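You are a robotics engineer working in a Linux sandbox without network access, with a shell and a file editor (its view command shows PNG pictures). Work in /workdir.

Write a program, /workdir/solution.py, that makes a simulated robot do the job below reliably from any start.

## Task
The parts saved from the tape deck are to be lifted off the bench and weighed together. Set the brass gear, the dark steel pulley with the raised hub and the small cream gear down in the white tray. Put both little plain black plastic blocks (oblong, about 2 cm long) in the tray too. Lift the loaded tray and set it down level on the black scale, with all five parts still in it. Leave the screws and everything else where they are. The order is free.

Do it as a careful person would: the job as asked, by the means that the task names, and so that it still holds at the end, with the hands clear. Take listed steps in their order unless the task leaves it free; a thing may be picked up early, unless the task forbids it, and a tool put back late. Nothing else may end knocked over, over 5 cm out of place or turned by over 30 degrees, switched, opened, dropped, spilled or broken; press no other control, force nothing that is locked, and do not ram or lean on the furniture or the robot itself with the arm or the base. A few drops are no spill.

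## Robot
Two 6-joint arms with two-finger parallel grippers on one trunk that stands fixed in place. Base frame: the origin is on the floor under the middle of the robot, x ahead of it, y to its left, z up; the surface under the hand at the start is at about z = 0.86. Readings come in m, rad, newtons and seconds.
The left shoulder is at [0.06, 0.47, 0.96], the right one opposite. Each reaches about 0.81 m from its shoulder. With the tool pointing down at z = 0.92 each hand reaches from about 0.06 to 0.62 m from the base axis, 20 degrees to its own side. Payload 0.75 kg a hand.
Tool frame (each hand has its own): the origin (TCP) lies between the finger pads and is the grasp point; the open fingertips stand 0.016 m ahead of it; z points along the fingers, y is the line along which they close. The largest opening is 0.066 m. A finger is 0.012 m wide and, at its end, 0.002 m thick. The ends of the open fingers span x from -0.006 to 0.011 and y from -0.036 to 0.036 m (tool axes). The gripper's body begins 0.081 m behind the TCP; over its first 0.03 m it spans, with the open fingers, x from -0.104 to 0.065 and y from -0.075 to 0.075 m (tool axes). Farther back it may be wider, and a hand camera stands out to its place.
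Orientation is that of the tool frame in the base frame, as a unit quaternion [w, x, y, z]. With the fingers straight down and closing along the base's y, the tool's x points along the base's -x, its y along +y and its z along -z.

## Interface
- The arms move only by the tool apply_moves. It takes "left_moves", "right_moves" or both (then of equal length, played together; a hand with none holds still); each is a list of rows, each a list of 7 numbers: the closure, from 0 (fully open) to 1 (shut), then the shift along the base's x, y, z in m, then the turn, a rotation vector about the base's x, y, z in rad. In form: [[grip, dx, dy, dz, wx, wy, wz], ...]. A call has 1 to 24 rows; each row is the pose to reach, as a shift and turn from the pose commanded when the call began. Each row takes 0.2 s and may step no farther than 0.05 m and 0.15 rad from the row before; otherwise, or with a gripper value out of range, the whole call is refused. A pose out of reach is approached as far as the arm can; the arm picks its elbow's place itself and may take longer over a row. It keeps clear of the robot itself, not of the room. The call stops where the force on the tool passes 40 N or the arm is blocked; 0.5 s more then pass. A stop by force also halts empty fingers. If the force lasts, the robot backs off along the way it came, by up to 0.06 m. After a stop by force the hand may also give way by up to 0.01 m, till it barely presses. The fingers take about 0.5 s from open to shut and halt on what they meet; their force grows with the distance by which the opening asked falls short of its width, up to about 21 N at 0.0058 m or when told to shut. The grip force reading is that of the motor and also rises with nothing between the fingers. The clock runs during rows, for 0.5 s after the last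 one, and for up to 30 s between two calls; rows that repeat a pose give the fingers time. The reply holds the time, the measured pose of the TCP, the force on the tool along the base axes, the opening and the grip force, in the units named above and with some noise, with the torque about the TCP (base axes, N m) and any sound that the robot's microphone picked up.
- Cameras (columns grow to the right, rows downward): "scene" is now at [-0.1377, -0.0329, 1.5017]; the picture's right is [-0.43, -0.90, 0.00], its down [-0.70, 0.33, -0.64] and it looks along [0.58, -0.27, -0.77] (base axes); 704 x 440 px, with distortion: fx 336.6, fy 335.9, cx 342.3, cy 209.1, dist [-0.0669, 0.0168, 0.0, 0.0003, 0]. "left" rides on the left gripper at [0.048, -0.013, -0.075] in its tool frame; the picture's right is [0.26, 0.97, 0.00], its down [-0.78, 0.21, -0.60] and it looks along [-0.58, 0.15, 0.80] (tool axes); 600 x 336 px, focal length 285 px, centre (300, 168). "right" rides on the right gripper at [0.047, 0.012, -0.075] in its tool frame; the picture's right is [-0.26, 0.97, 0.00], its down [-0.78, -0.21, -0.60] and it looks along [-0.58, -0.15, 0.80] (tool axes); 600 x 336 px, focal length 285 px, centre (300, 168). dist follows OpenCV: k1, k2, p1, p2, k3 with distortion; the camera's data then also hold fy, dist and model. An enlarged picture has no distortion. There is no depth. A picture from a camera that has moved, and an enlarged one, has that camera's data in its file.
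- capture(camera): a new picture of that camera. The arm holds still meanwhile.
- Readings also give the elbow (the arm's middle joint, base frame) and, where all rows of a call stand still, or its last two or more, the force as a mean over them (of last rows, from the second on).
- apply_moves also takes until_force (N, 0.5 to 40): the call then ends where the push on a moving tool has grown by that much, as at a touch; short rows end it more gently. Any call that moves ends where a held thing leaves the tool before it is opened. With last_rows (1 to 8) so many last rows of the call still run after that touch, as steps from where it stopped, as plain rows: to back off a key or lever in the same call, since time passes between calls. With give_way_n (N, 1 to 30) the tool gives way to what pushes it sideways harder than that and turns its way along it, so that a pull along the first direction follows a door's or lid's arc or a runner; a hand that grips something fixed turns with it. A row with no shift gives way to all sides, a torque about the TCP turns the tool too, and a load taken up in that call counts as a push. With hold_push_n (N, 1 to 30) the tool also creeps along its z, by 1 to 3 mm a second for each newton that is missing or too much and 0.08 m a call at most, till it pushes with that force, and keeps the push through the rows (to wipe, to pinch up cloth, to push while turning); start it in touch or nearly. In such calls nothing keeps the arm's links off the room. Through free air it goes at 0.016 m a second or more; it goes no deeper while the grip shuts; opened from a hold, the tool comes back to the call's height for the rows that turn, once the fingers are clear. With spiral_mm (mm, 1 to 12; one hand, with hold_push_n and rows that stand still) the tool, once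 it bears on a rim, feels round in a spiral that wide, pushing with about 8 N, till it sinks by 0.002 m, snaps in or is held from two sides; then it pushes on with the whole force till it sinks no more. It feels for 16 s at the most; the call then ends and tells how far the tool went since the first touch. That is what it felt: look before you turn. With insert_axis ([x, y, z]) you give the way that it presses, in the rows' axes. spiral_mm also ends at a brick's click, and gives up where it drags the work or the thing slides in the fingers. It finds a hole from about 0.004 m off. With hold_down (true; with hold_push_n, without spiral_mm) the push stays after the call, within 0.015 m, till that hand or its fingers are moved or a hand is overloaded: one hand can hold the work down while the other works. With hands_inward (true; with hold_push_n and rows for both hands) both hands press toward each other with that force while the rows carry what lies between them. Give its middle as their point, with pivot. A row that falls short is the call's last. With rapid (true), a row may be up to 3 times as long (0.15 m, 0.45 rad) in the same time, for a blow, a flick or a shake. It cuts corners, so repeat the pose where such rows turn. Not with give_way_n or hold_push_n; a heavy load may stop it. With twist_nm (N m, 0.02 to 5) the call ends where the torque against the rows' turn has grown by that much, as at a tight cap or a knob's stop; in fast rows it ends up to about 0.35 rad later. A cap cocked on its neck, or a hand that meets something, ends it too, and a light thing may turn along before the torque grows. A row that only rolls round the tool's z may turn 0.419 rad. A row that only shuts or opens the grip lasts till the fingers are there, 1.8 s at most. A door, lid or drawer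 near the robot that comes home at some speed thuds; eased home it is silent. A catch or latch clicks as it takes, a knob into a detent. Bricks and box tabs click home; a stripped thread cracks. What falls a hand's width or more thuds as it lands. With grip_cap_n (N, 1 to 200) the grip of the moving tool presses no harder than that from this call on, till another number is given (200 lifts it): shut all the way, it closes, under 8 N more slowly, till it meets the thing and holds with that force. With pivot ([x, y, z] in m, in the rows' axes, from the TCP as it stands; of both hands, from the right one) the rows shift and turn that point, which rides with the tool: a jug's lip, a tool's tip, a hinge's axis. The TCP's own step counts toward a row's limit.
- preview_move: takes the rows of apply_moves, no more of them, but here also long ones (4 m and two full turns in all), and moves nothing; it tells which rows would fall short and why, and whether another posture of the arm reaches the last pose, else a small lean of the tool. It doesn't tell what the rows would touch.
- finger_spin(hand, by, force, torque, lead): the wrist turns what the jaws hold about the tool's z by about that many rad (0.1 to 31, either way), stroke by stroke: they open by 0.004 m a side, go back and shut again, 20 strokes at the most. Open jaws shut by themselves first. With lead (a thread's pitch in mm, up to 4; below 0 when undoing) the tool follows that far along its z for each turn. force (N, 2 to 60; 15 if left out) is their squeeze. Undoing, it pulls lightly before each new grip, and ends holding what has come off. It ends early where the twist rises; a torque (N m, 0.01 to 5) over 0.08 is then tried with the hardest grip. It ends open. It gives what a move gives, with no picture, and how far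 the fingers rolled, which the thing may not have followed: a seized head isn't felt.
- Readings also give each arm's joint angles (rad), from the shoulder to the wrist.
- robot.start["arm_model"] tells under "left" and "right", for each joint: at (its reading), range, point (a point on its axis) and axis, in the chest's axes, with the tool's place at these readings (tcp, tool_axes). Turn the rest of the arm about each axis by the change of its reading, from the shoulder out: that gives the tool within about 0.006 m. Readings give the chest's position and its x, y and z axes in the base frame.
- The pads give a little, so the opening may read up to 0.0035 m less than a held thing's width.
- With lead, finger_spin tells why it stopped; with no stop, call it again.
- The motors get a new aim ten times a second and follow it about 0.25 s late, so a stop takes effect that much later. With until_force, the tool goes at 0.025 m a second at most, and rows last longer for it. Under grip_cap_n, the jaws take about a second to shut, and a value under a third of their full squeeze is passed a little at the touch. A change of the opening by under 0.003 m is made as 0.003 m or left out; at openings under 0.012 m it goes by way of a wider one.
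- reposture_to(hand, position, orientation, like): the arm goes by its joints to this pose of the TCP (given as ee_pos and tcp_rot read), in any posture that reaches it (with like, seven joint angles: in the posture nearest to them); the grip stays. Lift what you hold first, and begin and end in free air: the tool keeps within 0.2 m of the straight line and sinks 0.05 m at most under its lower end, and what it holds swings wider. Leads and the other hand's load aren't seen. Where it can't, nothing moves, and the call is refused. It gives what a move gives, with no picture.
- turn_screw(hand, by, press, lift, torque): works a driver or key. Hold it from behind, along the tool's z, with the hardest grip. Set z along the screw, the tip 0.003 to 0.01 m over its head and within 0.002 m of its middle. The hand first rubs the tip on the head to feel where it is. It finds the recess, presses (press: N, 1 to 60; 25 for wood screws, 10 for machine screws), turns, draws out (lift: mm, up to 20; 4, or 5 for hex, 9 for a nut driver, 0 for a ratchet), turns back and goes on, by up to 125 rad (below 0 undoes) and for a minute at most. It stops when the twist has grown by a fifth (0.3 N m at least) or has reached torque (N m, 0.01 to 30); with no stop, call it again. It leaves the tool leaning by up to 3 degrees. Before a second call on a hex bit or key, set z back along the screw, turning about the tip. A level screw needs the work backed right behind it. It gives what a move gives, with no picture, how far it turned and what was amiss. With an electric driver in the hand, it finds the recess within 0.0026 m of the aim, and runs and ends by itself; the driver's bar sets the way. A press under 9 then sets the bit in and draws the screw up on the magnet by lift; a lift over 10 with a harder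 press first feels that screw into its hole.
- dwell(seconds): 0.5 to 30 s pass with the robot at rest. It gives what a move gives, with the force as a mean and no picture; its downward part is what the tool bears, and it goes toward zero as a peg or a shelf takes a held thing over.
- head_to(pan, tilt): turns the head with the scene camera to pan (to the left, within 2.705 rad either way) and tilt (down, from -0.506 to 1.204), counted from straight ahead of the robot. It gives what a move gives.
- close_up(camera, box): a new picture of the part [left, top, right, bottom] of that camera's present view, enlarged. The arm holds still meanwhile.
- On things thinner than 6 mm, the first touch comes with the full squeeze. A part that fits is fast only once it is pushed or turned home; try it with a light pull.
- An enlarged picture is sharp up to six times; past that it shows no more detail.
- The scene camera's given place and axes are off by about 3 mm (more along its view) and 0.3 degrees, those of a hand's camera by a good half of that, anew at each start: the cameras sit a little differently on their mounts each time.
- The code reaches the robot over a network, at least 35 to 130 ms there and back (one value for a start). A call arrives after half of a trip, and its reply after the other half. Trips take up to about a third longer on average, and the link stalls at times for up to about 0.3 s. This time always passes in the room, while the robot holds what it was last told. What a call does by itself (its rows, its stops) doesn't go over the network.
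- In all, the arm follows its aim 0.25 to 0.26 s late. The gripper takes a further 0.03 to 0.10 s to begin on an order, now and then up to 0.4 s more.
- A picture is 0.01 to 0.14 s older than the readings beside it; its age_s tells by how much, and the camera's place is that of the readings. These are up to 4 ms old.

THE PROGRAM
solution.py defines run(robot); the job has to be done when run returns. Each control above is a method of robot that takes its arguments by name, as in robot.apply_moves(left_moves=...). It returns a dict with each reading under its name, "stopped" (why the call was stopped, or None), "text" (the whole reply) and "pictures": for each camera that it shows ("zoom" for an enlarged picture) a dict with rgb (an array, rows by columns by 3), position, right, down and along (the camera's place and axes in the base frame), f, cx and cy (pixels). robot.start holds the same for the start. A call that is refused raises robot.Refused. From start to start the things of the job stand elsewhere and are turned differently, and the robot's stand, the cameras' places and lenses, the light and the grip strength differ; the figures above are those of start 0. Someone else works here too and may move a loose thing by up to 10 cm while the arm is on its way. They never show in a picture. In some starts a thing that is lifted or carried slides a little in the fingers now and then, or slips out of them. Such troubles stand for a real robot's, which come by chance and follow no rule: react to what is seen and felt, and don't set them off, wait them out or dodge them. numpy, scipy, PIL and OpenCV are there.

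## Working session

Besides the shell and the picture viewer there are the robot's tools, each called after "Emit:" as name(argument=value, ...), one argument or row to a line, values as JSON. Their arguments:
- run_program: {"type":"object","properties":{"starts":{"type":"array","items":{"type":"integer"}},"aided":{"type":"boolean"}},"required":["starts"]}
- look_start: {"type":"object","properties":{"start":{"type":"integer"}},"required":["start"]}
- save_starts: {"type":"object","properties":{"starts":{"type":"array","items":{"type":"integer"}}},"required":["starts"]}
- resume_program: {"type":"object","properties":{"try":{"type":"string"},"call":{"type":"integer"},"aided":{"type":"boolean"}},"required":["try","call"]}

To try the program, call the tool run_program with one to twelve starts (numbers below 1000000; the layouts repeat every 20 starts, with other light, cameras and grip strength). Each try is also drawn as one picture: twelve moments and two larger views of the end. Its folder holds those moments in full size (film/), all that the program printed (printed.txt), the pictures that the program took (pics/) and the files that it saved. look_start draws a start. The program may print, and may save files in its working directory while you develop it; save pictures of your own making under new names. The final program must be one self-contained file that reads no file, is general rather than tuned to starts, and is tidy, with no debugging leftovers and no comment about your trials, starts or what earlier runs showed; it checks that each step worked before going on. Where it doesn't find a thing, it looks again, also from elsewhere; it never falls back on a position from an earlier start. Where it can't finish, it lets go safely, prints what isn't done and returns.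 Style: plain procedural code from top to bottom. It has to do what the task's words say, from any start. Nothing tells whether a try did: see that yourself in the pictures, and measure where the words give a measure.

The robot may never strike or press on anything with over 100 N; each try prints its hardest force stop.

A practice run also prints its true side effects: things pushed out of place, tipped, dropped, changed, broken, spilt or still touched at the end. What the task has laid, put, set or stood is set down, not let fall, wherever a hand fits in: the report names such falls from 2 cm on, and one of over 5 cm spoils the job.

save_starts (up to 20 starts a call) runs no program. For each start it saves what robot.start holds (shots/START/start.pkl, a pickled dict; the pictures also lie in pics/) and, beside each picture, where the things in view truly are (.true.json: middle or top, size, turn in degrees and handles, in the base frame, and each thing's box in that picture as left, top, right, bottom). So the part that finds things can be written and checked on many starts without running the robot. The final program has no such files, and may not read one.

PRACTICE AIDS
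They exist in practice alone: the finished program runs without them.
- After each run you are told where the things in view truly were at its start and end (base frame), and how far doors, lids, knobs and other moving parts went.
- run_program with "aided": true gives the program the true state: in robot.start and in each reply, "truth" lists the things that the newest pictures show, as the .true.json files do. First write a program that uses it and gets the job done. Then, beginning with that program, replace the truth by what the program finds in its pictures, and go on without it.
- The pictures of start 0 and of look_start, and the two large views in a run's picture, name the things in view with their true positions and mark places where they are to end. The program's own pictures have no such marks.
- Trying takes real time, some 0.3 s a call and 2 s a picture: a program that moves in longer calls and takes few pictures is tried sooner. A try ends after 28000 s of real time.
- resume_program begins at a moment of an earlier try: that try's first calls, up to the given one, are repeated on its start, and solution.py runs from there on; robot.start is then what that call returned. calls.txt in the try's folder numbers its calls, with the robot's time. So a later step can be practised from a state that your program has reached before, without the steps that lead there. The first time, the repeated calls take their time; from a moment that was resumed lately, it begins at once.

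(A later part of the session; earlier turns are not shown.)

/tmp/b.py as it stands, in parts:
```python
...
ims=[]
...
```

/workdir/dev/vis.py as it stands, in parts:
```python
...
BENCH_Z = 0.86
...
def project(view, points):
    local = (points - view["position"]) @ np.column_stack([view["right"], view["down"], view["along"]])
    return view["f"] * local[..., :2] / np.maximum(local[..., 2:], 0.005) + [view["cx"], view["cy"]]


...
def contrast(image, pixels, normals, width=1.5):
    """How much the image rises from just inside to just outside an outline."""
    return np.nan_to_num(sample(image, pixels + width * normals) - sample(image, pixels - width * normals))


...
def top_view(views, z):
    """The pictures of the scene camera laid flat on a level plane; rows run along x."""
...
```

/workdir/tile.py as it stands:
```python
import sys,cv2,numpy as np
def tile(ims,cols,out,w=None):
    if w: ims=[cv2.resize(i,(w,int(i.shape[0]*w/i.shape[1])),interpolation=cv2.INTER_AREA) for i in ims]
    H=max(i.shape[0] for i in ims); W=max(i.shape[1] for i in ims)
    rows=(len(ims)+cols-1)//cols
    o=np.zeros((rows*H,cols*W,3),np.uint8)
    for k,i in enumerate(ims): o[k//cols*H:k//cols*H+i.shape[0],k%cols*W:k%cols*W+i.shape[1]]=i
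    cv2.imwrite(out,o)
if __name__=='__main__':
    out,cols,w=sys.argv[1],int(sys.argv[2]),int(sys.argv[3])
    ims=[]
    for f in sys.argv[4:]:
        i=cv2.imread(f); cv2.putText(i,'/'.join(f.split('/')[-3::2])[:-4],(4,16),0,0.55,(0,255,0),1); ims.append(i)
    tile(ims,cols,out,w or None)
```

View /tmp/t.png

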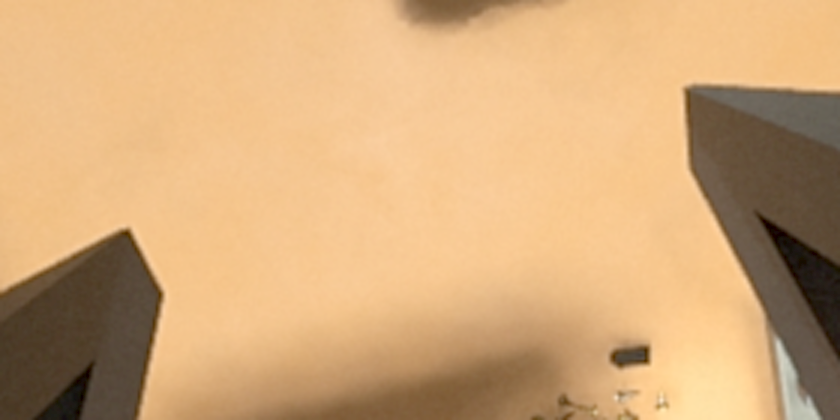

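```bash
cd /workdir; ls; ls dev runs; cat dev/vis.py; cat dev/lib0.py
```

```text
dev
pics
runs
shots
solution.py
start0
tile.py
dev:
an.py
e1.py
e2.py
e3.py
lib0.py
vis.py

runs:
002_start0
003_start0
003_start21
003_start42
004_start0
005_start100
005_start101
005_start104
005_start105
005_start106
005_start108
005_start109
005_start113
005_start115
005_start116
import cv2
import numpy as np
from scipy import ndimage
from scipy.optimize import least_squares
from scipy.spatial.transform import Rotation

BENCH_Z = 0.86
UP = np.array([0.0, 0.0, 1.0])

# The top view of the bench: its near right corner, its size in cells, and the size of a cell.
MAP_ORIGIN = np.array([0.12, -0.70])
MAP_CELLS = (620, 1160)
CELL = 0.001

# Every thing is a stack of rounded slabs: (length, width, corner radius, bottom, top).
SLABS = {
    "gear": [(0.036, 0.036, 0.018, 0.0, 0.005), (0.012, 0.012, 0.006, 0.0, 0.012)],
    "pulley": [(0.039, 0.039, 0.0195, 0.0, 0.006), (0.013, 0.013, 0.0065, 0.0, 0.014)],
    "pinion": [(0.025, 0.025, 0.0125, 0.0, 0.006), (0.010, 0.010, 0.005, 0.0, 0.013)],
    "block": [(0.0165, 0.0095, 0.001, 0.0, 0.0065)],
    "tray": [(0.170, 0.120, 0.010, 0.0, 0.016)],
    "scale": [(0.220, 0.170, 0.016, 0.013, 0.018)],
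}


def turn(angle):
    return Rotation.from_rotvec(UP * angle).as_matrix()


def solid(kind, place, yaw):
    """Corner points of a thing that stands at a place."""
    angles = (np.arange(32) + 0.5) * np.pi / 16
    ring = np.column_stack([np.cos(angles), np.sin(angles)])
    points = []
    for length, width, radius, bottom, top in SLABS[kind]:
        flat = np.sign(ring) * [length / 2 - radius, width / 2 - radius] + radius * ring
        points += [np.column_stack([flat, np.full(32, z)]) for z in (bottom, top)]
    return np.vstack(points) @ turn(yaw).T + place


def project(view, points):
    local = (points - view["position"]) @ np.column_stack([view["right"], view["down"], view["along"]])
    return view["f"] * local[..., :2] / np.maximum(local[..., 2:], 0.005) + [view["cx"], view["cy"]]


def sample(image, pixels):
    """Values of a one-channel image at pixels; NaN outside it."""
    return ndimage.map_coordinates(image, [pixels[..., 1], pixels[..., 0]], order=1, cval=np.nan)


def warmth(rgb):
    """High on the orange bench, lit or shaded, and low on the things that lie on it."""
    smooth = cv2.GaussianBlur(rgb.astype(np.float32), (0, 0), 0.9)
    return np.log(np.maximum(smooth[..., 0] - smooth[..., 1], 0) + 0.06 * smooth[..., 0] + 6)


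def silhouette(view, points, count):
    """Points spread along the outline of a convex solid, and the outward normals in the picture."""
    pixels = project(view, points)
    order = cv2.convexHull(pixels.astype(np.float32), returnPoints=False)[:, 0]
    order = np.append(order, order[0])
    sides = np.diff(points[order], axis=0)
    along = np.append(0, np.cumsum(np.linalg.norm(sides, axis=1)))
    marks = (np.arange(count) + 0.5) * along[-1] / count
    spread = np.column_stack([np.interp(marks, along, points[order, k]) for k in range(3)])
    tangent = np.diff(pixels[order], axis=0)[np.searchsorted(along, marks) - 1]
    normals = np.column_stack([tangent[:, 1], -tangent[:, 0]])
    return spread, normals / np.linalg.norm(normals, axis=1, keepdims=True)


def contrast(image, pixels, normals, width=1.5):
    """How much the image rises from just inside to just outside an outline."""
    return np.nan_to_num(sample(image, pixels + width * normals) - sample(image, pixels - width * normals))


def fit(view, image, kind, place, yaw, reach, swing):
    """Slide and turn a thing's outline onto the edges of a picture.

    Gives the place, the yaw and the share of the outline that lies on an edge."""
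    grid = np.stack(np.meshgrid(np.linspace(-1, 1, 9), np.linspace(-1, 1, 9), [0]), -1).reshape(-1, 3)
    pixel = np.linalg.norm(place - view["position"]) / view["f"]
    while True:
        width = max(1.5, reach / 4 / pixel)
        soft = cv2.GaussianBlur(image, (0, 0), width / 3)
        best = None
        for angle in yaw + (np.linspace(-swing, swing, 9) if swing else np.zeros(1)):
            points, normals = silhouette(view, solid(kind, place, angle), 64)
            rise = contrast(soft, project(view, points + reach * grid[:, None]), normals, width)
            score = np.tanh(rise / 0.6).mean(axis=1)
            k = score.argmax()
            if best is None or score[k] > best[0]:
                best = score[k], place + reach * grid[k], angle, (rise[k] > 0.2).mean()
        _, place, yaw, share = best
        if reach / 4 < 0.6 * pixel:
            return place, yaw, share
        reach, swing = reach / 2, swing / 2


def top_view(views, z):
    """The pictures of the scene camera laid flat on a level plane; rows run along x."""
    cells = np.stack(np.meshgrid(*map(np.arange, MAP_CELLS), indexing="ij"), -1)
    points = np.dstack([MAP_ORIGIN + CELL * cells, np.full(MAP_CELLS, z)])
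    flat, depth = np.zeros(MAP_CELLS + (3,), np.uint8), np.zeros(MAP_CELLS)
    for view in views:
        pixels = project(view, points).astype(np.float32)
        inside = margin(view, pixels)
        better = inside > depth
        flat[better] = cv2.remap(view["rgb"], pixels, None, cv2.INTER_LINEAR)[better]
        depth[better] = inside[better]
    return flat


def margin(view, pixels):
    """Distance of pixels from the border of a picture."""
    size = np.array(view["rgb"].shape[1::-1]) - 1
    return np.minimum(pixels, size - pixels).min(axis=-1)


def footprint(kind, yaw, cell, grow=0.0):
    """Mask of a thing's footprint, in a square of cells about its middle."""
    length, width, radius = SLABS[kind][0][:3]
    half = int(0.75 * np.hypot(length, width) / cell) + 3
    grid = cell * np.stack(np.meshgrid(*[np.arange(-half, half + 1)] * 2, indexing="ij"), -1)
    beyond = np.abs(grid @ turn(yaw)[:2, :2]) - [length / 2 - radius, width / 2 - radius]
    return np.linalg.norm(np.maximum(beyond, 0), axis=-1) <= radius + grow


def candidates(likeness, kind, yaws, shrink, count):
    """The places and yaws where a thing's footprint fits a likeness map best."""
    small = cv2.blur(likeness.astype(np.float32), (shrink, shrink))[::shrink, ::shrink]
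    cell, width = CELL * shrink, SLABS[kind][0][1]
    scores = []
    for yaw in yaws:
        core = footprint(kind, yaw, cell)
        ring = footprint(kind, yaw, cell, 0.005 + width / 12) & ~footprint(kind, yaw, cell, 0.002)
        scores.append(cv2.filter2D(small, -1, core / core.sum() - ring / ring.sum()))
    best = np.max(scores, axis=0)
    peaks = np.argwhere(best == ndimage.maximum_filter(best, int(1.5 * width / cell)))
    peaks = peaks[np.argsort(-best[tuple(peaks.T)])[:count]]
    return [(best[i, j], np.append(MAP_ORIGIN + cell * np.array([i, j]), BENCH_Z),
             yaws[np.argmax([s[i, j] for s in scores])]) for i, j in peaks]


def colours(view, kind, place, yaw):
    """Colours of the pixels within a thing's outline, and of those just round it."""
    pixels = project(view, solid(kind, place, yaw))
    mask = np.ones(view["rgb"].shape[:2], np.uint8)
    cv2.fillConvexPoly(mask, cv2.convexHull(np.int32(np.round(pixels))), 0)
    off = cv2.distanceTransform(mask, cv2.DIST_L2, 3) * np.linalg.norm(place - view["position"]) / view["f"]
    within = cv2.erode(1 - mask, np.ones((3, 3))) > 0
    return view["rgb"][within].astype(float), view["rgb"][(off > 0.0025) & (off < 0.006)].astype(float)
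import numpy as np, pickle, cv2
from scipy.spatial.transform import Rotation as Rot
S={}
LOG=[]
def rot_of(o,h):
    w,x,y,z=o[h+'_tcp_rot']; return Rot.from_quat([x,y,z,w]).as_matrix()
def pose(h): 
    o=S['o']; return np.array(o[h+'_ee_pos']),rot_of(o,h)
def tool(yaw,pitch=0.0):
    """yaw: heading of the way the camera looks (tool -x); pitch: lean of the fingers toward that heading"""
    D=np.diag([-1.,1,-1])
    return Rot.from_euler('z',yaw).as_matrix()@Rot.from_euler('y',-pitch).as_matrix()@D
def step(robot,h,d,w,grip,v=0.04,hold=0,**k):
    n=int(max(1,np.ceil(np.linalg.norm(d)/v),np.ceil(np.linalg.norm(w)/0.14)))
    parts=int(np.ceil(n/22))
    if parts>1:
        for i in range(parts): o=step(robot,h,d/parts,w/parts,grip,v,hold,**k)
        return o
    rows=[[grip]+list(d*(i+1)/n)+list(w*(i+1)/n) for i in range(n)]
    rows+= [rows[-1]]*hold
    o=robot.apply_moves(**{h+'_moves':rows},**k); S['o']=o
    return o
def goto(robot,h,p,R,grip,it=2,v=0.04,verbose=True):
    for i in range(it):
        q,Q=pose(h)
        o=step(robot,h,np.array(p)-q,Rot.from_matrix(R@Q.T).as_rotvec(),grip,v)
        q,Q=pose(h)
        if verbose: print(h,i,'err mm',np.round((q-p)*1000,1),'deg',np.round(np.degrees(Rot.from_matrix(Q@R.T).as_rotvec()),1),'F',o[h+'_contact_force'],o['stopped'])
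    return o
def snap(robot,h,tag=''):
    o=robot.capture(camera=h); p=o['pictures'][h]
    LOG.append(dict(tag=tag,h=h,pic=p,o={k:v for k,v in S['o'].items() if k!='pictures'},cap={k:v for k,v in o.items() if k!='pictures'}))
    return p
def zoom(robot,p,P,w,tag=''):
    d=np.array(P)-p['position']; z=d@p['along']
    u,v=p['cx']+p['f']*(d@p['right'])/z, p['cy']+p['f']*(d@p['down'])/z
    o=robot.close_up(camera='scene',box=[int(u-w/2),int(v-w*0.3125),int(u+w/2),int(v+w*0.3125)])
    LOG.append(dict(tag=tag,h='zoom',pic=o['pictures']['zoom'],o={k:v for k,v in S['o'].items() if k!='pictures'}))
def save(robot):
    pickle.dump(dict(log=LOG,model=robot.start['arm_model'],truth=robot.start.get('truth')),open('log.pkl','wb'))
def truth(o,name): return [t for t in o['truth'] if t['name']==name and 'centre' in t]
```

```bash
cd /workdir; cat dev/an.py; cat /tmp/b.py; cat /tmp/d.py; cat dev/e3.py; ls -la /tmp/*.pkl
```

```text
import numpy as np, cv2, pickle, sys
from scipy.spatial.transform import Rotation as Rot
from scipy.optimize import least_squares, minimize
from scipy import ndimage as ndi
sys.path.insert(0,'/workdir')
from tile import tile
def axes(p): return np.array([p['right'],p['down'],p['along']]).T
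def proj(p,P,C=None,A=None):
    C=p['position'] if C is None else C; A=axes(p) if A is None else A
    d=(np.asarray(P)-C)@A
    return np.stack([p['cx']+p['f']*d[...,0]/d[...,2],p['cy']+p['f']*d[...,1]/d[...,2]],-1)
def rrect(a,b,r,step=0.002):
    pts=[];nrm=[]
    for k,(sx,sy) in enumerate([(1,1),(-1,1),(-1,-1),(1,-1)]):
        for t in np.linspace(k*np.pi/2,(k+1)*np.pi/2,8):
            pts.append([sx*(a-r)+r*np.cos(t),sy*(b-r)+r*np.sin(t)])
    pts=np.array(pts+[pts[0]]); s=np.r_[0,np.cumsum(np.linalg.norm(np.diff(pts,axis=0),axis=1))]
    q=np.arange(0,s[-1],step); return np.stack([np.interp(q,s,pts[:,0]),np.interp(q,s,pts[:,1])],1)
def place(xy,c,yaw,z):
    R=np.array([[np.cos(yaw),-np.sin(yaw)],[np.sin(yaw),np.cos(yaw)]])
    return np.c_[xy@R.T+np.array(c)[:2],np.full(len(xy),z)]
def rot_of(o,h):
    w,x,y,z=o[h+'_tcp_rot']; return Rot.from_quat([x,y,z,w]).as_matrix()
def topview(pics,x0,x1,y0,y1,res,z=0.863):
    xs=x1-(np.arange(int(round((x1-x0)/res)))+.5)*res; ys=y1-(np.arange(int(round((y1-y0)/res)))+.5)*res
    P=np.stack(np.broadcast_arrays(xs[:,None],ys[None],z),-1)
    out=np.zeros(P.shape,np.float32); best=np.zeros(P.shape[:2])
    for p in pics:
        uv=proj(p,P).astype(np.float32); H,W=p['rgb'].shape[:2]
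        m=np.minimum(np.minimum(uv[...,0],W-1-uv[...,0]),np.minimum(uv[...,1],H-1-uv[...,1]))
        im=cv2.remap(p['rgb'],uv[...,0],uv[...,1],cv2.INTER_LINEAR)
        k=m>best; out[k]=im[k]; best[k]=m[k]
    return out
import sys; sys.path.insert(0,'/workdir/dev')
from an import *
ims=[]
np.set_printoptions(suppress=True,linewidth=200)
for run in ['003_start0','003_start21','003_start42']:
    D=pickle.load(open(f'/workdir/runs/{run}/log.pkl','rb'))
    t=[t for t in D['truth'] if t['name']=='drip tray' and 'centre' in t][0]
    rim=place(rrect(0.084,0.059,0.009),t['centre'],np.radians(t['yaw']),0.876)
    out=place(rrect(0.085,0.06,0.010),t['centre'],np.radians(t['yaw']),0.876)
    print(run)
    for e in D['log'][:10]:
        p=e['pic']; h=e['h']; tcp=np.array(e['o'][h+'_ee_pos']); Rt=rot_of(e['o'],h)
        rgb=p['rgb'].astype(float)
        white=((rgb[...,2]+3)/(rgb[...,0]+3)>0.68)&(rgb.max(2)>55)
        bench=((rgb[...,2]+3)/(rgb[...,0]+3)<0.6)&(rgb.max(2)>60)
        sc=white*1.0-bench*1.0
        def cam(x):
            E=Rot.from_rotvec(x[3:]*0.01).as_matrix()
            return tcp+x[:3]*0.001+E@(p['position']-tcp),E@axes(p)
        x=np.zeros(6)
        sc=ndi.gaussian_filter(sc,0.8)
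        for rad in (35,25,15,8,4,4):
            C,A=cam(x)
            tang=np.roll(out,-1,0)-np.roll(out,1,0); n3=np.c_[tang[:,1],-tang[:,0],0*tang[:,0]]
            P=out.copy(); front=((C-out)*n3).sum(1)>0; P[front,2]=0.861
            uv=proj(p,P,C,A); tt=proj(p,P+tang*0.1,C,A)-uv; nn=np.c_[tt[:,1],-tt[:,0]]; nn/=np.linalg.norm(nn,axis=1)[:,None]
            sg=np.sign(((proj(p,P+n3*0.1,C,A)-uv)*nn).sum(1)); nn*=sg[:,None]
            s=np.arange(-rad,rad+.1,0.25)
            q=uv[:,None]+s[None,:,None]*nn[:,None]
            f=lambda o: ndi.map_coordinates(sc,[q[...,1]+o*nn[:,None,1],q[...,0]+o*nn[:,None,0]],order=1)
            g=f(-1)-f(1); k=g.argmax(1); ok=(g.max(1)>1.2)&~front
            tg=uv+s[k][:,None]*nn
            r=least_squares(lambda x:np.r_[((proj(p,P[ok],*cam(x))-tg[ok])*nn[ok]).sum(1),x*0.05],x,loss='soft_l1',f_scale=1 if rad>8 else 0.5); x=r.x
        print('  %-14s'%e['tag'],'dp',np.round(x[:3],1),'drot',np.round(np.degrees(x[3:]*0.01),1),'tool: dp',np.round(Rt.T@x[:3],1),'drot',np.round(np.degrees(Rt.T@x[3:]*0.01),1),ok.sum(),round(np.median(abs(r.fun)),2))
        im=p['rgb'][:,:,::-1].copy()
        for uv in proj(p,rim): cv2.circle(im,tuple(np.int32(uv)),1,(255,0,0),-1)
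        for uv in proj(p,rim,*cam(x)): cv2.circle(im,tuple(np.int32(uv)),1,(0,0,255),-1)
        ims.append(im)
tile(ims[:3]+ims[10:13]+ims[20:23],3,'/tmp/t.png',440)
import sys,glob,time,pickle,collections; sys.path.insert(0,'/workdir/dev')
from vis import *
from an import tile
np.set_printoptions(suppress=True,linewidth=200,precision=2)
NM={'gear':'brass gear','pulley':'drive pulley','pinion':'nylon pinion','block':'catch block','tray':'drip tray','scale':'parts scale'}
R=collections.defaultdict(list)
for r in sorted(glob.glob('/workdir/runs/005_*')):
    D=pickle.load(open(r+'/log.pkl','rb'))
    tl=[e['pic'] for e in D['log'] if e['tag']=='tile']
    flat=top_view(tl,BENCH_Z+0.003)
    w=warmth(flat); 
    bg=cv2.morphologyEx(cv2.GaussianBlur(w,(0,0),1.5),cv2.MORPH_CLOSE,np.ones((51,51)))
    like=np.clip((bg-w-0.15)/0.5,0,1)
    bg2=cv2.morphologyEx(cv2.GaussianBlur(w,(0,0),1.),cv2.MORPH_CLOSE,np.ones((21,21)))
    like2=np.clip((bg2-w-0.15)/0.7,0,1)
    uj=[t['centre'] for t in D['truth'] if t['name']=='universal joint'][0]
    off=np.round((np.array(uj[:2])-[0.556,-0.141])/0.05)*0.05
    for kind in ('gear','pulley','pinion','block'):
        for sc,pl,yaw in candidates(like2 if kind=='block' else like,kind,np.arange(8)*np.pi/8 if kind=='block' else [0],1,30 if kind=='block' else 6):
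            v=max(tl,key=lambda v:margin(v,project(v,pl)))
            if margin(v,project(v,pl))<10 or pl[1]<-0.45: continue
            im=warmth(v['rgb'])
            pl,yaw,sh=fit(v,im,kind,pl,yaw,0.004,0.5*(kind=='block'))
            if sh<0.7: continue
            nm=[k for k in ('gear','pulley','pinion','block') for t in D['truth'] if t['name']==NM[k] and np.linalg.norm(pl[:2]-t['centre'][:2])<0.015]
            nm=nm[0] if nm else str(np.round((pl[:2]-off)/0.03).astype(int)*3)
            a,b=colours(v,kind,pl,yaw)
            if len(a)==0: continue
            m=np.median(a,0); n=np.median(b,0)
            pts,nr=silhouette(v,solid(kind,pl,yaw),64); rise=contrast(im,project(v,pts),nr)
            wb=b[:,0]-b[:,1]
            R[kind,nm].append([sc,sh,np.tanh(rise/0.6).mean(),np.quantile(a[:,1],.75)/n[0],np.quantile(a[:,0],.9)/n[0],(m[1]-m[2])/(m[1]+m[2]+10),(n[0]-n[1])/(n[0]+n[1]),(n[1]-n[2])/(n[1]+n[2]),(wb>0.55*np.quantile(wb,.7)).mean()])
print('                       like  share edge  G75/R  R90/R yellow ringRG ringGB clear')
for k in sorted(R):
    a=np.array(R[k]); print('%-7s %-10s %2d'%(*k,len(a)),' '.join('%.2f-%.2f'%(x,y) for x,y in zip(a.min(0),a.max(0))))
def run(robot):
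    S['o']=s=robot.start
    def rows(d,n): return [[0]+list(np.array(d)*(i+1)/n)+[0,0,0] for i in range(n)]
    l=np.array([0.26,0.48,1.09])-s['left_ee_pos']; r=np.array([0.26,-0.50,1.09])-s['right_ee_pos']
    S['o']=robot.apply_moves(left_moves=rows(l,12),right_moves=rows(r,12))
    robot.head_to(pan=-0.12,tilt=0.88)
    o=robot.capture(camera='scene'); p=o['pictures']['scene']
    LOG.append(dict(tag='wide',h='scene',pic=p))
    TT={}
    def add(o):
        for t in o['truth']:
            if 'centre' in t: TT[(t['name'],tuple(np.round(t['centre'],2)))]=t
    add(o); add(s)
    for box in ([130,95,364,241],[310,95,544,241],[130,180,364,326],[310,180,544,326]):
        o=robot.close_up(camera='scene',box=box); add(o)
        LOG.append(dict(tag='tile',h='zoom',pic=o['pictures']['zoom']))
    for k,t in list(TT.items()):
        if t['name']=='catch block': zoom(robot,p,t['centre'],117,'block')
    pickle.dump(dict(log=LOG,model=robot.start['arm_model'],truth=list(TT.values())),open('log.pkl','wb'))
-rw-r--r-- 1 agent agent 56465519 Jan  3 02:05 /tmp/V.pkl
```

```bash
cd /workdir; python3 -c "
import pickle,numpy as np
V=pickle.load(open('/tmp/V.pkl','rb'))
print(type(V),len(V)); v=V[0]; print({k:(getattr(x,'shape',x)) for k,x in v.items()})
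print(v['position'],v['right'],v['down'],v['along'])
s=pickle.load(open('shots/0/start.pkl','rb'))
print(s.keys()); print(s['arm_model']); print(s['pictures']['scene'].keys())
print(s['text'])
"; cat start0/pics/000_scene.true.json 2>/dev/null | head -50; ls shots/0 shots/0/pics
```

```text
<class 'list'> 40
{'position': (3,), 'right': (3,), 'down': (3,), 'along': (3,), 'f': 284.8, 'cx': 300.0, 'cy': 168.0, 'age_s': 0.015, 'rgb': (336, 600, 3), 'img': (336, 600), 'h': 'right'}
[ 0.04662409  0.01279195 -0.07489573] [-2.55800211e-01  9.66769889e-01 -4.51820387e-04] [-0.77433866 -0.20510684 -0.59866615] [-0.57881595 -0.15261432  0.80103271]
dict_keys(['stopped', 'text', 't', 'left_ee_pos', 'left_tcp_rot', 'left_contact_force', 'left_moment', 'left_finger_gap', 'left_gripper_force', 'left_joint angles', 'left_elbow', 'right_ee_pos', 'right_tcp_rot', 'right_contact_force', 'right_moment', 'right_finger_gap', 'right_gripper_force', 'right_joint angles', 'right_elbow', 'chest position', 'chest axes', 'head pan, tilt', 'pictures', 'arm_model'])
{'left': {'at': [1.04563, 0.207, 0.0, 1.29678, 0.00157, 1.65021, 1.04441], 'range': [[-3.05433, 3.05433], [-1.81514, 1.22173], [0.0, 0.0], [0.03491, 3.10669], [-3.05433, 3.05433], [-1.8326, 2.19911], [-3.05433, 3.05433]], 'point': [[0.06, 0.47, -0.0481], [0.06, 0.47, 0.0], [0.06, 0.47, 0.0], [0.1201, 0.3662, 0.2814], [0.2202, 0.1936, 0.2948], [0.2702, 0.1072, 0.3015], [0.2694, 0.1083, 0.1967]], 'axis': [[0.0, 0.0, -1.0], [0.8653, 0.5013, 0.0], [0.0, 0.0, 0.0], [0.8653, 0.5013, 0.0], [-0.5002, 0.8633, -0.067], [0.8653, 0.5013, -0.0015], [0.0074, -0.0098, 0.9999]], 'slides': [False, False, False, False, False, False, False], 'tcp': [0.2688, 0.1092, 0.1017], 'tool_axes': [[-1.0, 0.0005, 0.0067], [0.0006, 1.0, 0.0098], [-0.0066, 0.0098, -0.9999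]]}, 'right': {'at': [0.89151, 0.2227, 0.0, 1.27706, -0.0007, 1.65684, 0.88942], 'range': [[-3.05433, 3.05433], [-1.81514, 1.22173], [0.0, 0.0], [0.03491, 3.10669], [-3.05433, 3.05433], [-1.8326, 2.19911], [-3.05433, 3.05433]], 'point': [[0.06, -0.47, -0.048], [0.06, -0.47, 0.0], [0.06, -0.47, 0.0], [0.1381, -0.3732, 0.2794], [0.2634, -0.218, 0.2936], [0.3261, -0.1404, 0.3007], [0.3252, -0.1417, 0.196]], 'axis': [[0.0, 0.0, 1.0], [-0.778, 0.6282, 0.0], [0.0, 0.0, 0.0], [-0.778, 0.6282, 0.0], [0.6266, 0.7761, 0.0709], [-0.778, 0.6282, -0.0007], [-0.009, -0.0123, -0.9999]], 'slides': [False, False, False, False, False, False, False], 'tcp': [0.3244, -0.1429, 0.101], 'tool_axes': [[-1.0, -0.0012, 0.0082], [-0.0013, 0.9999, -0.0123], [-0.0082, -0.0123, -0.9999]]}}
dict_keys(['position', 'right', 'down', 'along', 'f', 'cx', 'cy', 'fy', 'dist', 'model', 'age_s', 'rgb'])
t: 0.0
left_ee_pos: [0.2686, 0.1091, 1.0618]
left_tcp_rot: [-0.004, 0.0, 1.0, 0.005]
left_contact_force: [-1.3, 0.3, -0.6]
left_moment: [0.02, -0.02, 0.01]
left_finger_gap: 0.066
left_gripper_force: 0.0
left_joint angles: [1.045, 0.208, 0.0, 1.297, 0.002, 1.649, 1.044]
left_elbow: [0.1201, 0.3659, 1.2408]
right_ee_pos: [0.3245, -0.1426, 1.0611]
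right_tcp_rot: [-0.005, -0.001, 1.0, -0.006]
right_contact_force: [-0.8, 0.2, 0.1]
right_moment: [0.07, -0.01, 0.04]
right_finger_gap: 0.066
right_gripper_force: 0.1
right_joint angles: [0.892, 0.223, 0.0, 1.278, 0.0, 1.656, 0.89]
right_elbow: [0.1379, -0.373, 1.2391]
chest position: [0.0001, 0.0001, 0.96]
chest axes: [[1.0, -0.0002, 0.0], [0.0002, 1.0, 0.0], [0.0, 0.0, 1.0]]
head pan, tilt: [-0.443, 0.878]
shots/0:
pics
start.pkl

shots/0/pics:
000_left.json
000_left.png
000_left.true.json
000_right.json
000_right.png
000_right.true.json
000_scene.json
000_scene.png
000_scene.true.json
```

View /workdir/start0/pics/000_scene.png

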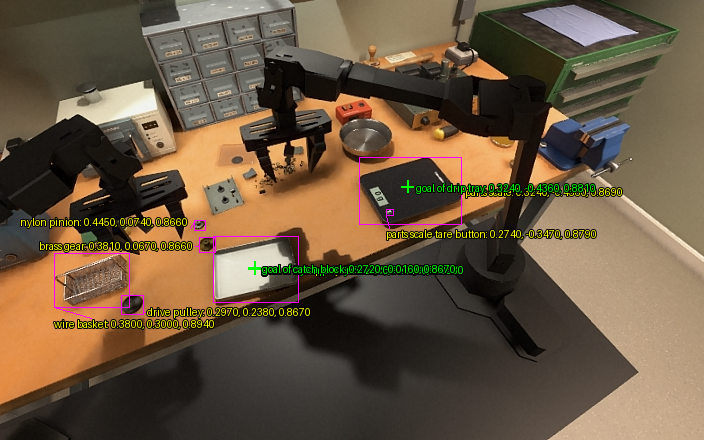

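```bash
cd /workdir; cat > /tmp/f.py <<'E'
import sys,pickle; sys.path.insert(0,'/workdir/dev')
from vis import *
from an import tile
np.set_printoptions(suppress=True,linewidth=200,precision=2)
V=pickle.load(open('/tmp/V.pkl','rb'))
polys=[np.array([(5.3,-45.7),(7.8,-33.9),(-1.5,-33.9),(-8.9,-39.1)]),np.array([(5.0,42.4),(7.95,32.4),(-1.4,32.4),(-6.6,34.5)])]
def outline(polys):
    P=[];T=[]
    for s,pl in zip((1,-1),polys):
        for a,b in zip(pl[:-1],pl[1:]):
            for t in np.linspace(0.12,0.88,8):
                P.append(np.r_[a+t*(b-a),16]/1000); T.append(np.r_[s*(b-a),0]/np.linalg.norm(b-a))
    return np.array(P),np.array(T)
P,T=outline(polys)
res=[];ims=[]
for v in V:
    img=cv2.GaussianBlur(v['img'].astype(np.float32),(0,0),0.7)
    t=project(v,P+T*1e-3)-project(v,P); n=np.c_[t[:,1],-t[:,0]]; n/=np.linalg.norm(n,axis=1)[:,None]
    best=None
    g=np.stack(np.meshgrid(np.arange(-7,7.1,.5),np.arange(-7,7.1,.5),np.arange(-6,6.1,1)),-1).reshape(-1,3)/1000
    for sg in (1,):
        sc=np.tanh(np.abs(contrast(img,project(v,P+g[:,None]),n,1.5))/1.0).mean(1)
    k=sc.argmax(); d=g[k]
    g=d+np.stack(np.meshgrid(*[np.linspace(-.8,.8,9)]*3),-1).reshape(-1,3)/1000
    sc=np.tanh(np.abs(contrast(img,project(v,P+g[:,None]),n,1.0))/1.5).mean(1); k=sc.argmax(); d=g[k]
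    res.append(np.r_[d*1000,sc[k]]); print(v['h'],res[-1])
    im=v['rgb'][:,:,::-1].copy(); im=np.uint8(255*(im/255.)**0.6)
    for uv in project(v,P+d): cv2.circle(im,tuple(np.int32(np.round(uv))),1,(0,255,0),-1)
    ims.append(im[120:,130:470])
res=np.array(res)
for h in ('right','left'):
    m=np.array([v['h']==h for v in V]); print(h,np.median(res[m],0),res[m].std(0))
tile(ims[:16],4,'/tmp/t.png',340)
E
python3 /tmp/f.py
```

```text
right [ 0.   -0.2   1.2   0.43]
left [ 3.3 -0.2  2.2  0.4]
right [ 1.    1.8  -1.8   0.34]
left [ 2.5   0.8  -3.4   0.42]
right [-0.8   2.5   3.2   0.28]
left [ 0.1   0.5  -1.6   0.43]
right [-1.3   2.3   2.8   0.33]
left [ 2.5  -1.5  -2.2   0.42]
right [-2.7  -0.2   0.6   0.37]
left [ 0.3  -1.3   0.2   0.46]
right [-0.3   1.    1.8   0.27]
left [ 0.    0.8  -0.2   0.41]
right [ 2.3   3.5  -1.    0.42]
left [ 0.8  -1.5   0.    0.42]
right [ 1.5   1.8  -2.8   0.44]
left [-1.   -1.2   1.6   0.42]
right [-0.3   1.7   2.6   0.36]
left [ 0.2   0.2  -1.4   0.48]
right [-0.5  -0.3  -0.8   0.39]
left [ 3.2   0.7  -4.    0.43]
right [-2.3   0.5  -1.2   0.23]
left [ 4.    1.7  -0.6   0.42]
right [ 1.    1.5  -2.8   0.35]
left [ 0.8  -0.8   0.8   0.36]
right [1.   1.3  0.6  0.25]
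left [-0.2   1.2   2.2   0.41]
right [ 2.3   0.8  -0.6   0.48]
left [-0.3  -2.2   1.4   0.37]
right [-1.8   1.7   3.    0.39]
left [ 2.2  -0.3  -1.2   0.39]
right [-1.    1.   -0.4   0.28]
left [ 1.    0.3  -1.2   0.43]
right [-1.4   1.2   6.8   0.28]
left [-1.7  -1.2   4.6   0.44]
right [-2.5   2.3   2.8   0.37]
left [ 4.    1.2  -3.    0.47]
right [-2.5   2.2   6.2   0.27]
left [-1.5  -0.3   4.2   0.51]
right [-1.8   2.    2.2   0.27]
left [-1.3   1.5   3.8   0.48]
right [-0.65  1.6   0.9   0.35] [1.55 0.96 2.59 0.07]
left [ 0.55  0.   -0.1   0.42] [1.77 1.11 2.42 0.04]
```

```bash
cd /workdir; cat > /tmp/c.py <<'E'
import sys; sys.path.insert(0,'/workdir/dev')
from an import *
np.set_printoptions(suppress=True,linewidth=200,precision=1)
src=open('/tmp/b.py').read()
src=src.replace("        print('  %-14s'","        OUT.setdefault(run,[]).append((e,x.copy(),D['model']))\n        if 0: print('  %-14s'").replace("tile(ims[:3]","0 and tile(ims[:3]")
OUT={}
exec(src)
pickle.dump(OUT,open('/tmp/OUT.pkl','wb'))
E
python3 /tmp/c.py; cat > /tmp/c2.py <<'E'
import sys; sys.path.insert(0,'/workdir/dev')
from an import *
np.set_printoptions(suppress=True,linewidth=200,precision=1)
OUT=pickle.load(open('/tmp/OUT.pkl','rb'))
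def fk(m,q):
    R=np.eye(3); t=np.zeros(3); J=[]
    for a,p,ax,qq in zip(m['at'],m['point'],m['axis'],q):
        ax=np.array(ax); p=np.array(p)
        if not ax.any(): continue
        J.append((R@ax,R@p+t))
        Q=Rot.from_rotvec(ax*(qq-a)).as_matrix(); t=t+R@(p-Q@p); R=R@Q
    tcp=R@m['tcp']+t
    return tcp+[0,0,.96],np.array([np.r_[np.cross(a,tcp-p)*1000,a*100] for a,p in J]).T
for run,L in OUT.items():
    print(run)
    Js=[];X=[]
    for e,x,m in L:
        tcp,J=fk(m['right'],e['o']['right_joint angles']); Js.append(J); X.append(x)
    W=np.diag([1/2,1/2,1/2,1/1.,1/1.,1/1.])
    for use in (range(10),[0,1]):
        A=np.vstack([W@Js[i] for i in use]+[np.eye(6)/0.04]); b=np.concatenate([W@X[i] for i in use]+[np.zeros(6)])
        d=np.linalg.lstsq(A,b,rcond=None)[0]; print(' offsets deg',np.degrees(d))
        if len(use)>2: continue
        for (e,x,m),J in zip(L,Js):
            r=x-J@d; print('   %-14s'%e['tag'],np.round(e['o']['right_ee_pos'],2).tolist(),'raw',x[:3],np.degrees(x[3:]*.01),'res',r[:3],np.degrees(r[3:]*.01))
E
python3 /tmp/c2.py
```

```text
003_start0
003_start21
003_start42
003_start0
 offsets deg [-1.  -1.1  0.9  3.7 -0.8  0.3]
 offsets deg [-1.  -1.   0.7  3.7 -0.7  0.3]
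   0 0 0.98       [0.24, -0.01, 0.98] raw [-4.4  0.8  4.7] [ 2.4  3.2 -1.6] res [ 0.2 -0.3 -0. ] [ 0.2  0.2 -0. ]
   0 0 0.93       [0.24, -0.02, 0.93] raw [-4.5  1.3  4.6] [ 2.3  3.  -2.1] res [-0.3 -0.1 -0.1] [0.1 0.  0. ]
   0.8 0 0.96     [0.25, -0.04, 0.96] raw [-5.2  1.2  4.7] [ 2.5  3.1 -2. ] res [-0.5 -0.2  0.3] [ 0.1  0.2 -0.1]
   1.6 0 0.96     [0.27, -0.05, 0.96] raw [-5.1  0.9  4.6] [ 2.3  2.9 -1.9] res [-0.4 -0.6  0.2] [-0.2  0.  -0. ]
   2.6 0 0.96     [0.3, -0.03, 0.96] raw [-3.4  2.6  6. ] [ 1.5  3.2 -2. ] res [0.8 0.9 1.2] [-1.1  0.4 -0.3]
   0.8 0.4 0.96   [0.22, -0.07, 0.96] raw [-3.2 -3.5  2.2] [ 2.7  3.3 -1.9] res [ 0.1 -1.5  0.4] [0.7 0.1 0.6]
   0 0 0.96       [0.24, -0.02, 0.96] raw [-4.5  1.2  4.9] [ 2.3  3.2 -1.8] res [-0.  -0.   0.1] [ 0.1  0.1 -0.1]
   -0.8 0 0.96    [0.25, 0.01, 0.96] raw [-5.1  0.6  4.5] [ 2.4  2.7 -1.5] res [-1.  -0.7 -0.6] [ 0.2 -0.4  0.1]
   -1.6 0 0.96    [0.27, 0.01, 0.96] raw [-4.2 -0.9  4.7] [ 2.8  2.7 -1.2] res [-0.4 -2.4 -0.7] [ 0.4 -0.3  0.2]
   0 0 0.96       [0.24, -0.02, 0.96] raw [-4.5  1.   4.9] [ 2.4  3.3 -1.8] res [ 0.  -0.2  0.1] [ 0.1  0.2 -0. ]
003_start21
 offsets deg [ 0.   0.5 -0.7 -2.1  1.2 -0.9]
 offsets deg [-0.1  0.2 -0.2 -2.2  1.  -1.1]
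   0 0 0.98       [0.28, -0.08, 0.98] raw [ 6.1 -6.5 -0.6] [-2.1 -1.4  1.2] res [ 0.  -0.1  0.1] [-0.2 -0.1 -0.1]
   0 0 0.93       [0.28, -0.08, 0.93] raw [ 6.  -6.2 -0.6] [-1.9 -1.2  1.8] res [0.2 0.1 0. ] [0.  0.1 0.1]
   0.8 0 0.96     [0.29, -0.1, 0.96] raw [ 7.4 -3.8 -0.8] [-2.3 -1.3  1.4] res [ 1.7  2.9 -0.1] [-0.3  0.  -0. ]
   1.6 0 0.96     [0.32, -0.11, 0.96] raw [ 7.  -0.6 -0.5] [-2.  -1.2  1.5] res [1.6 6.3 0.2] [ 0.1 -0.1  0. ]
   2.6 0 0.96     [0.34, -0.09, 0.96] raw [ 2.1 -4.  -2.5] [ 0.1 -1.9  1.6] res [-3.2  3.2 -1.7] [ 2.2 -0.8  0.2]
   0.8 0.4 0.96   [0.27, -0.13, 0.96] raw [6.2 0.5 1.2] [-2.7 -1.5  1.2] res [1.3 5.3 2. ] [-0.5  0.2 -0.4]
   0 0 0.96       [0.29, -0.08, 0.96] raw [ 6.1 -6.3 -0.4] [-2.1 -1.3  1.4] res [0.1 0.1 0.3] [-0.1  0.  -0.1]
   -0.8 0 0.96    [0.29, -0.06, 0.96] raw [ 2.2 -6.6 -0.5] [-2.1 -1.4  1.2] res [-3.9 -0.1  0.3] [-0.2 -0.  -0.1]
   -1.6 0 0.96    [0.32, -0.05, 0.96] raw [ 2.3 -2.4  1.4] [-2.2  0.   0.9] res [-3.7  4.4  2.2] [-0.2  1.3 -0.3]
   0 0 0.96       [0.28, -0.08, 0.96] raw [ 6.4 -6.8 -0.6] [-2.  -1.3  1.4] res [ 0.4 -0.4  0.1] [-0.1  0.1  0. ]
003_start42
 offsets deg [-0.2 -0.5  0.4  1.1 -0.4  5.5]
 offsets deg [-0.  -0.4  0.1  1.1 -0.   5.8]
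   0 0 0.98       [0.24, -0.1, 0.98] raw [-4.6  0.8  1.8] [ 0.9  0.4 -6.1] res [-1.1 -0.2 -0.1] [ 0.1 -0.4 -0. ]
   0 0 0.93       [0.25, -0.1, 0.93] raw [-2.7  1.6  2. ] [ 0.5  1.  -6.6] res [0.5 0.4 0. ] [-0.2  0.2 -0.4]
   0.8 0 0.96     [0.25, -0.13, 0.96] raw [-0.7 -1.5  2.8] [ 1.   1.5 -6. ] res [ 2.6 -2.7  0.9] [0.3 0.7 0.2]
   1.6 0 0.96     [0.28, -0.13, 0.96] raw [-0.5 -2.9  1.7] [ 1.3  0.7 -5.9] res [ 2.8 -4.4 -0.2] [ 0.4 -0.   0.2]
   2.6 0 0.96     [0.3, -0.12, 0.96] raw [ 1.4 -0.1  2.9] [ 0.4  0.7 -6.3] res [ 4.7 -1.7  0.9] [-0.5  0.  -0.2]
   0.8 0.4 0.96   [0.23, -0.15, 0.96] raw [-1.8 -1.  -0.3] [ 2.6  2.3 -5.4] res [ 0.9 -1.2 -1.3] [ 0.3 -0.2  0.4]
   0 0 0.96       [0.25, -0.1, 0.96] raw [-4.5  1.1  1.9] [ 0.8  0.4 -6.1] res [-1.1 -0.  -0.1] [ 0.1 -0.4 -0. ]
   -0.8 0 0.96    [0.25, -0.08, 0.96] raw [-3.   2.4  2.7] [ 0.9  0.8 -5.9] res [0.5 1.2 0.6] [ 0.2 -0.1  0.2]
   -1.6 0 0.96    [0.28, -0.07, 0.96] raw [-0.7  0.1 -0.4] [ 1.6  0.2 -5.9] res [ 2.7 -1.2 -2.5] [ 0.8 -0.6  0.2]
   0 0 0.96       [0.24, -0.1, 0.96] raw [-4.4  1.   2.1] [ 0.7  0.5 -6.1] res [-1.  -0.   0.1] [ 0.  -0.4 -0. ]
```

```bash
cd /workdir; cat > /tmp/g.py <<'E'
import sys,glob,time,pickle,collections; sys.path.insert(0,'/workdir/dev')
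from vis import *
from an import tile
ims=[]
for r in sorted(glob.glob('/workdir/runs/005_*'))[:4]:
    D=pickle.load(open(r+'/log.pkl','rb'))
    tl=[e['pic'] for e in D['log'] if e['tag']=='tile']
    flat=top_view(tl,BENCH_Z+0.003)
    ims.append(flat[::-1,::-1,::-1].copy())
tile(ims,2,'/tmp/t.png',800)
E
python3 /tmp/g.py
```

```text
(no output)
```

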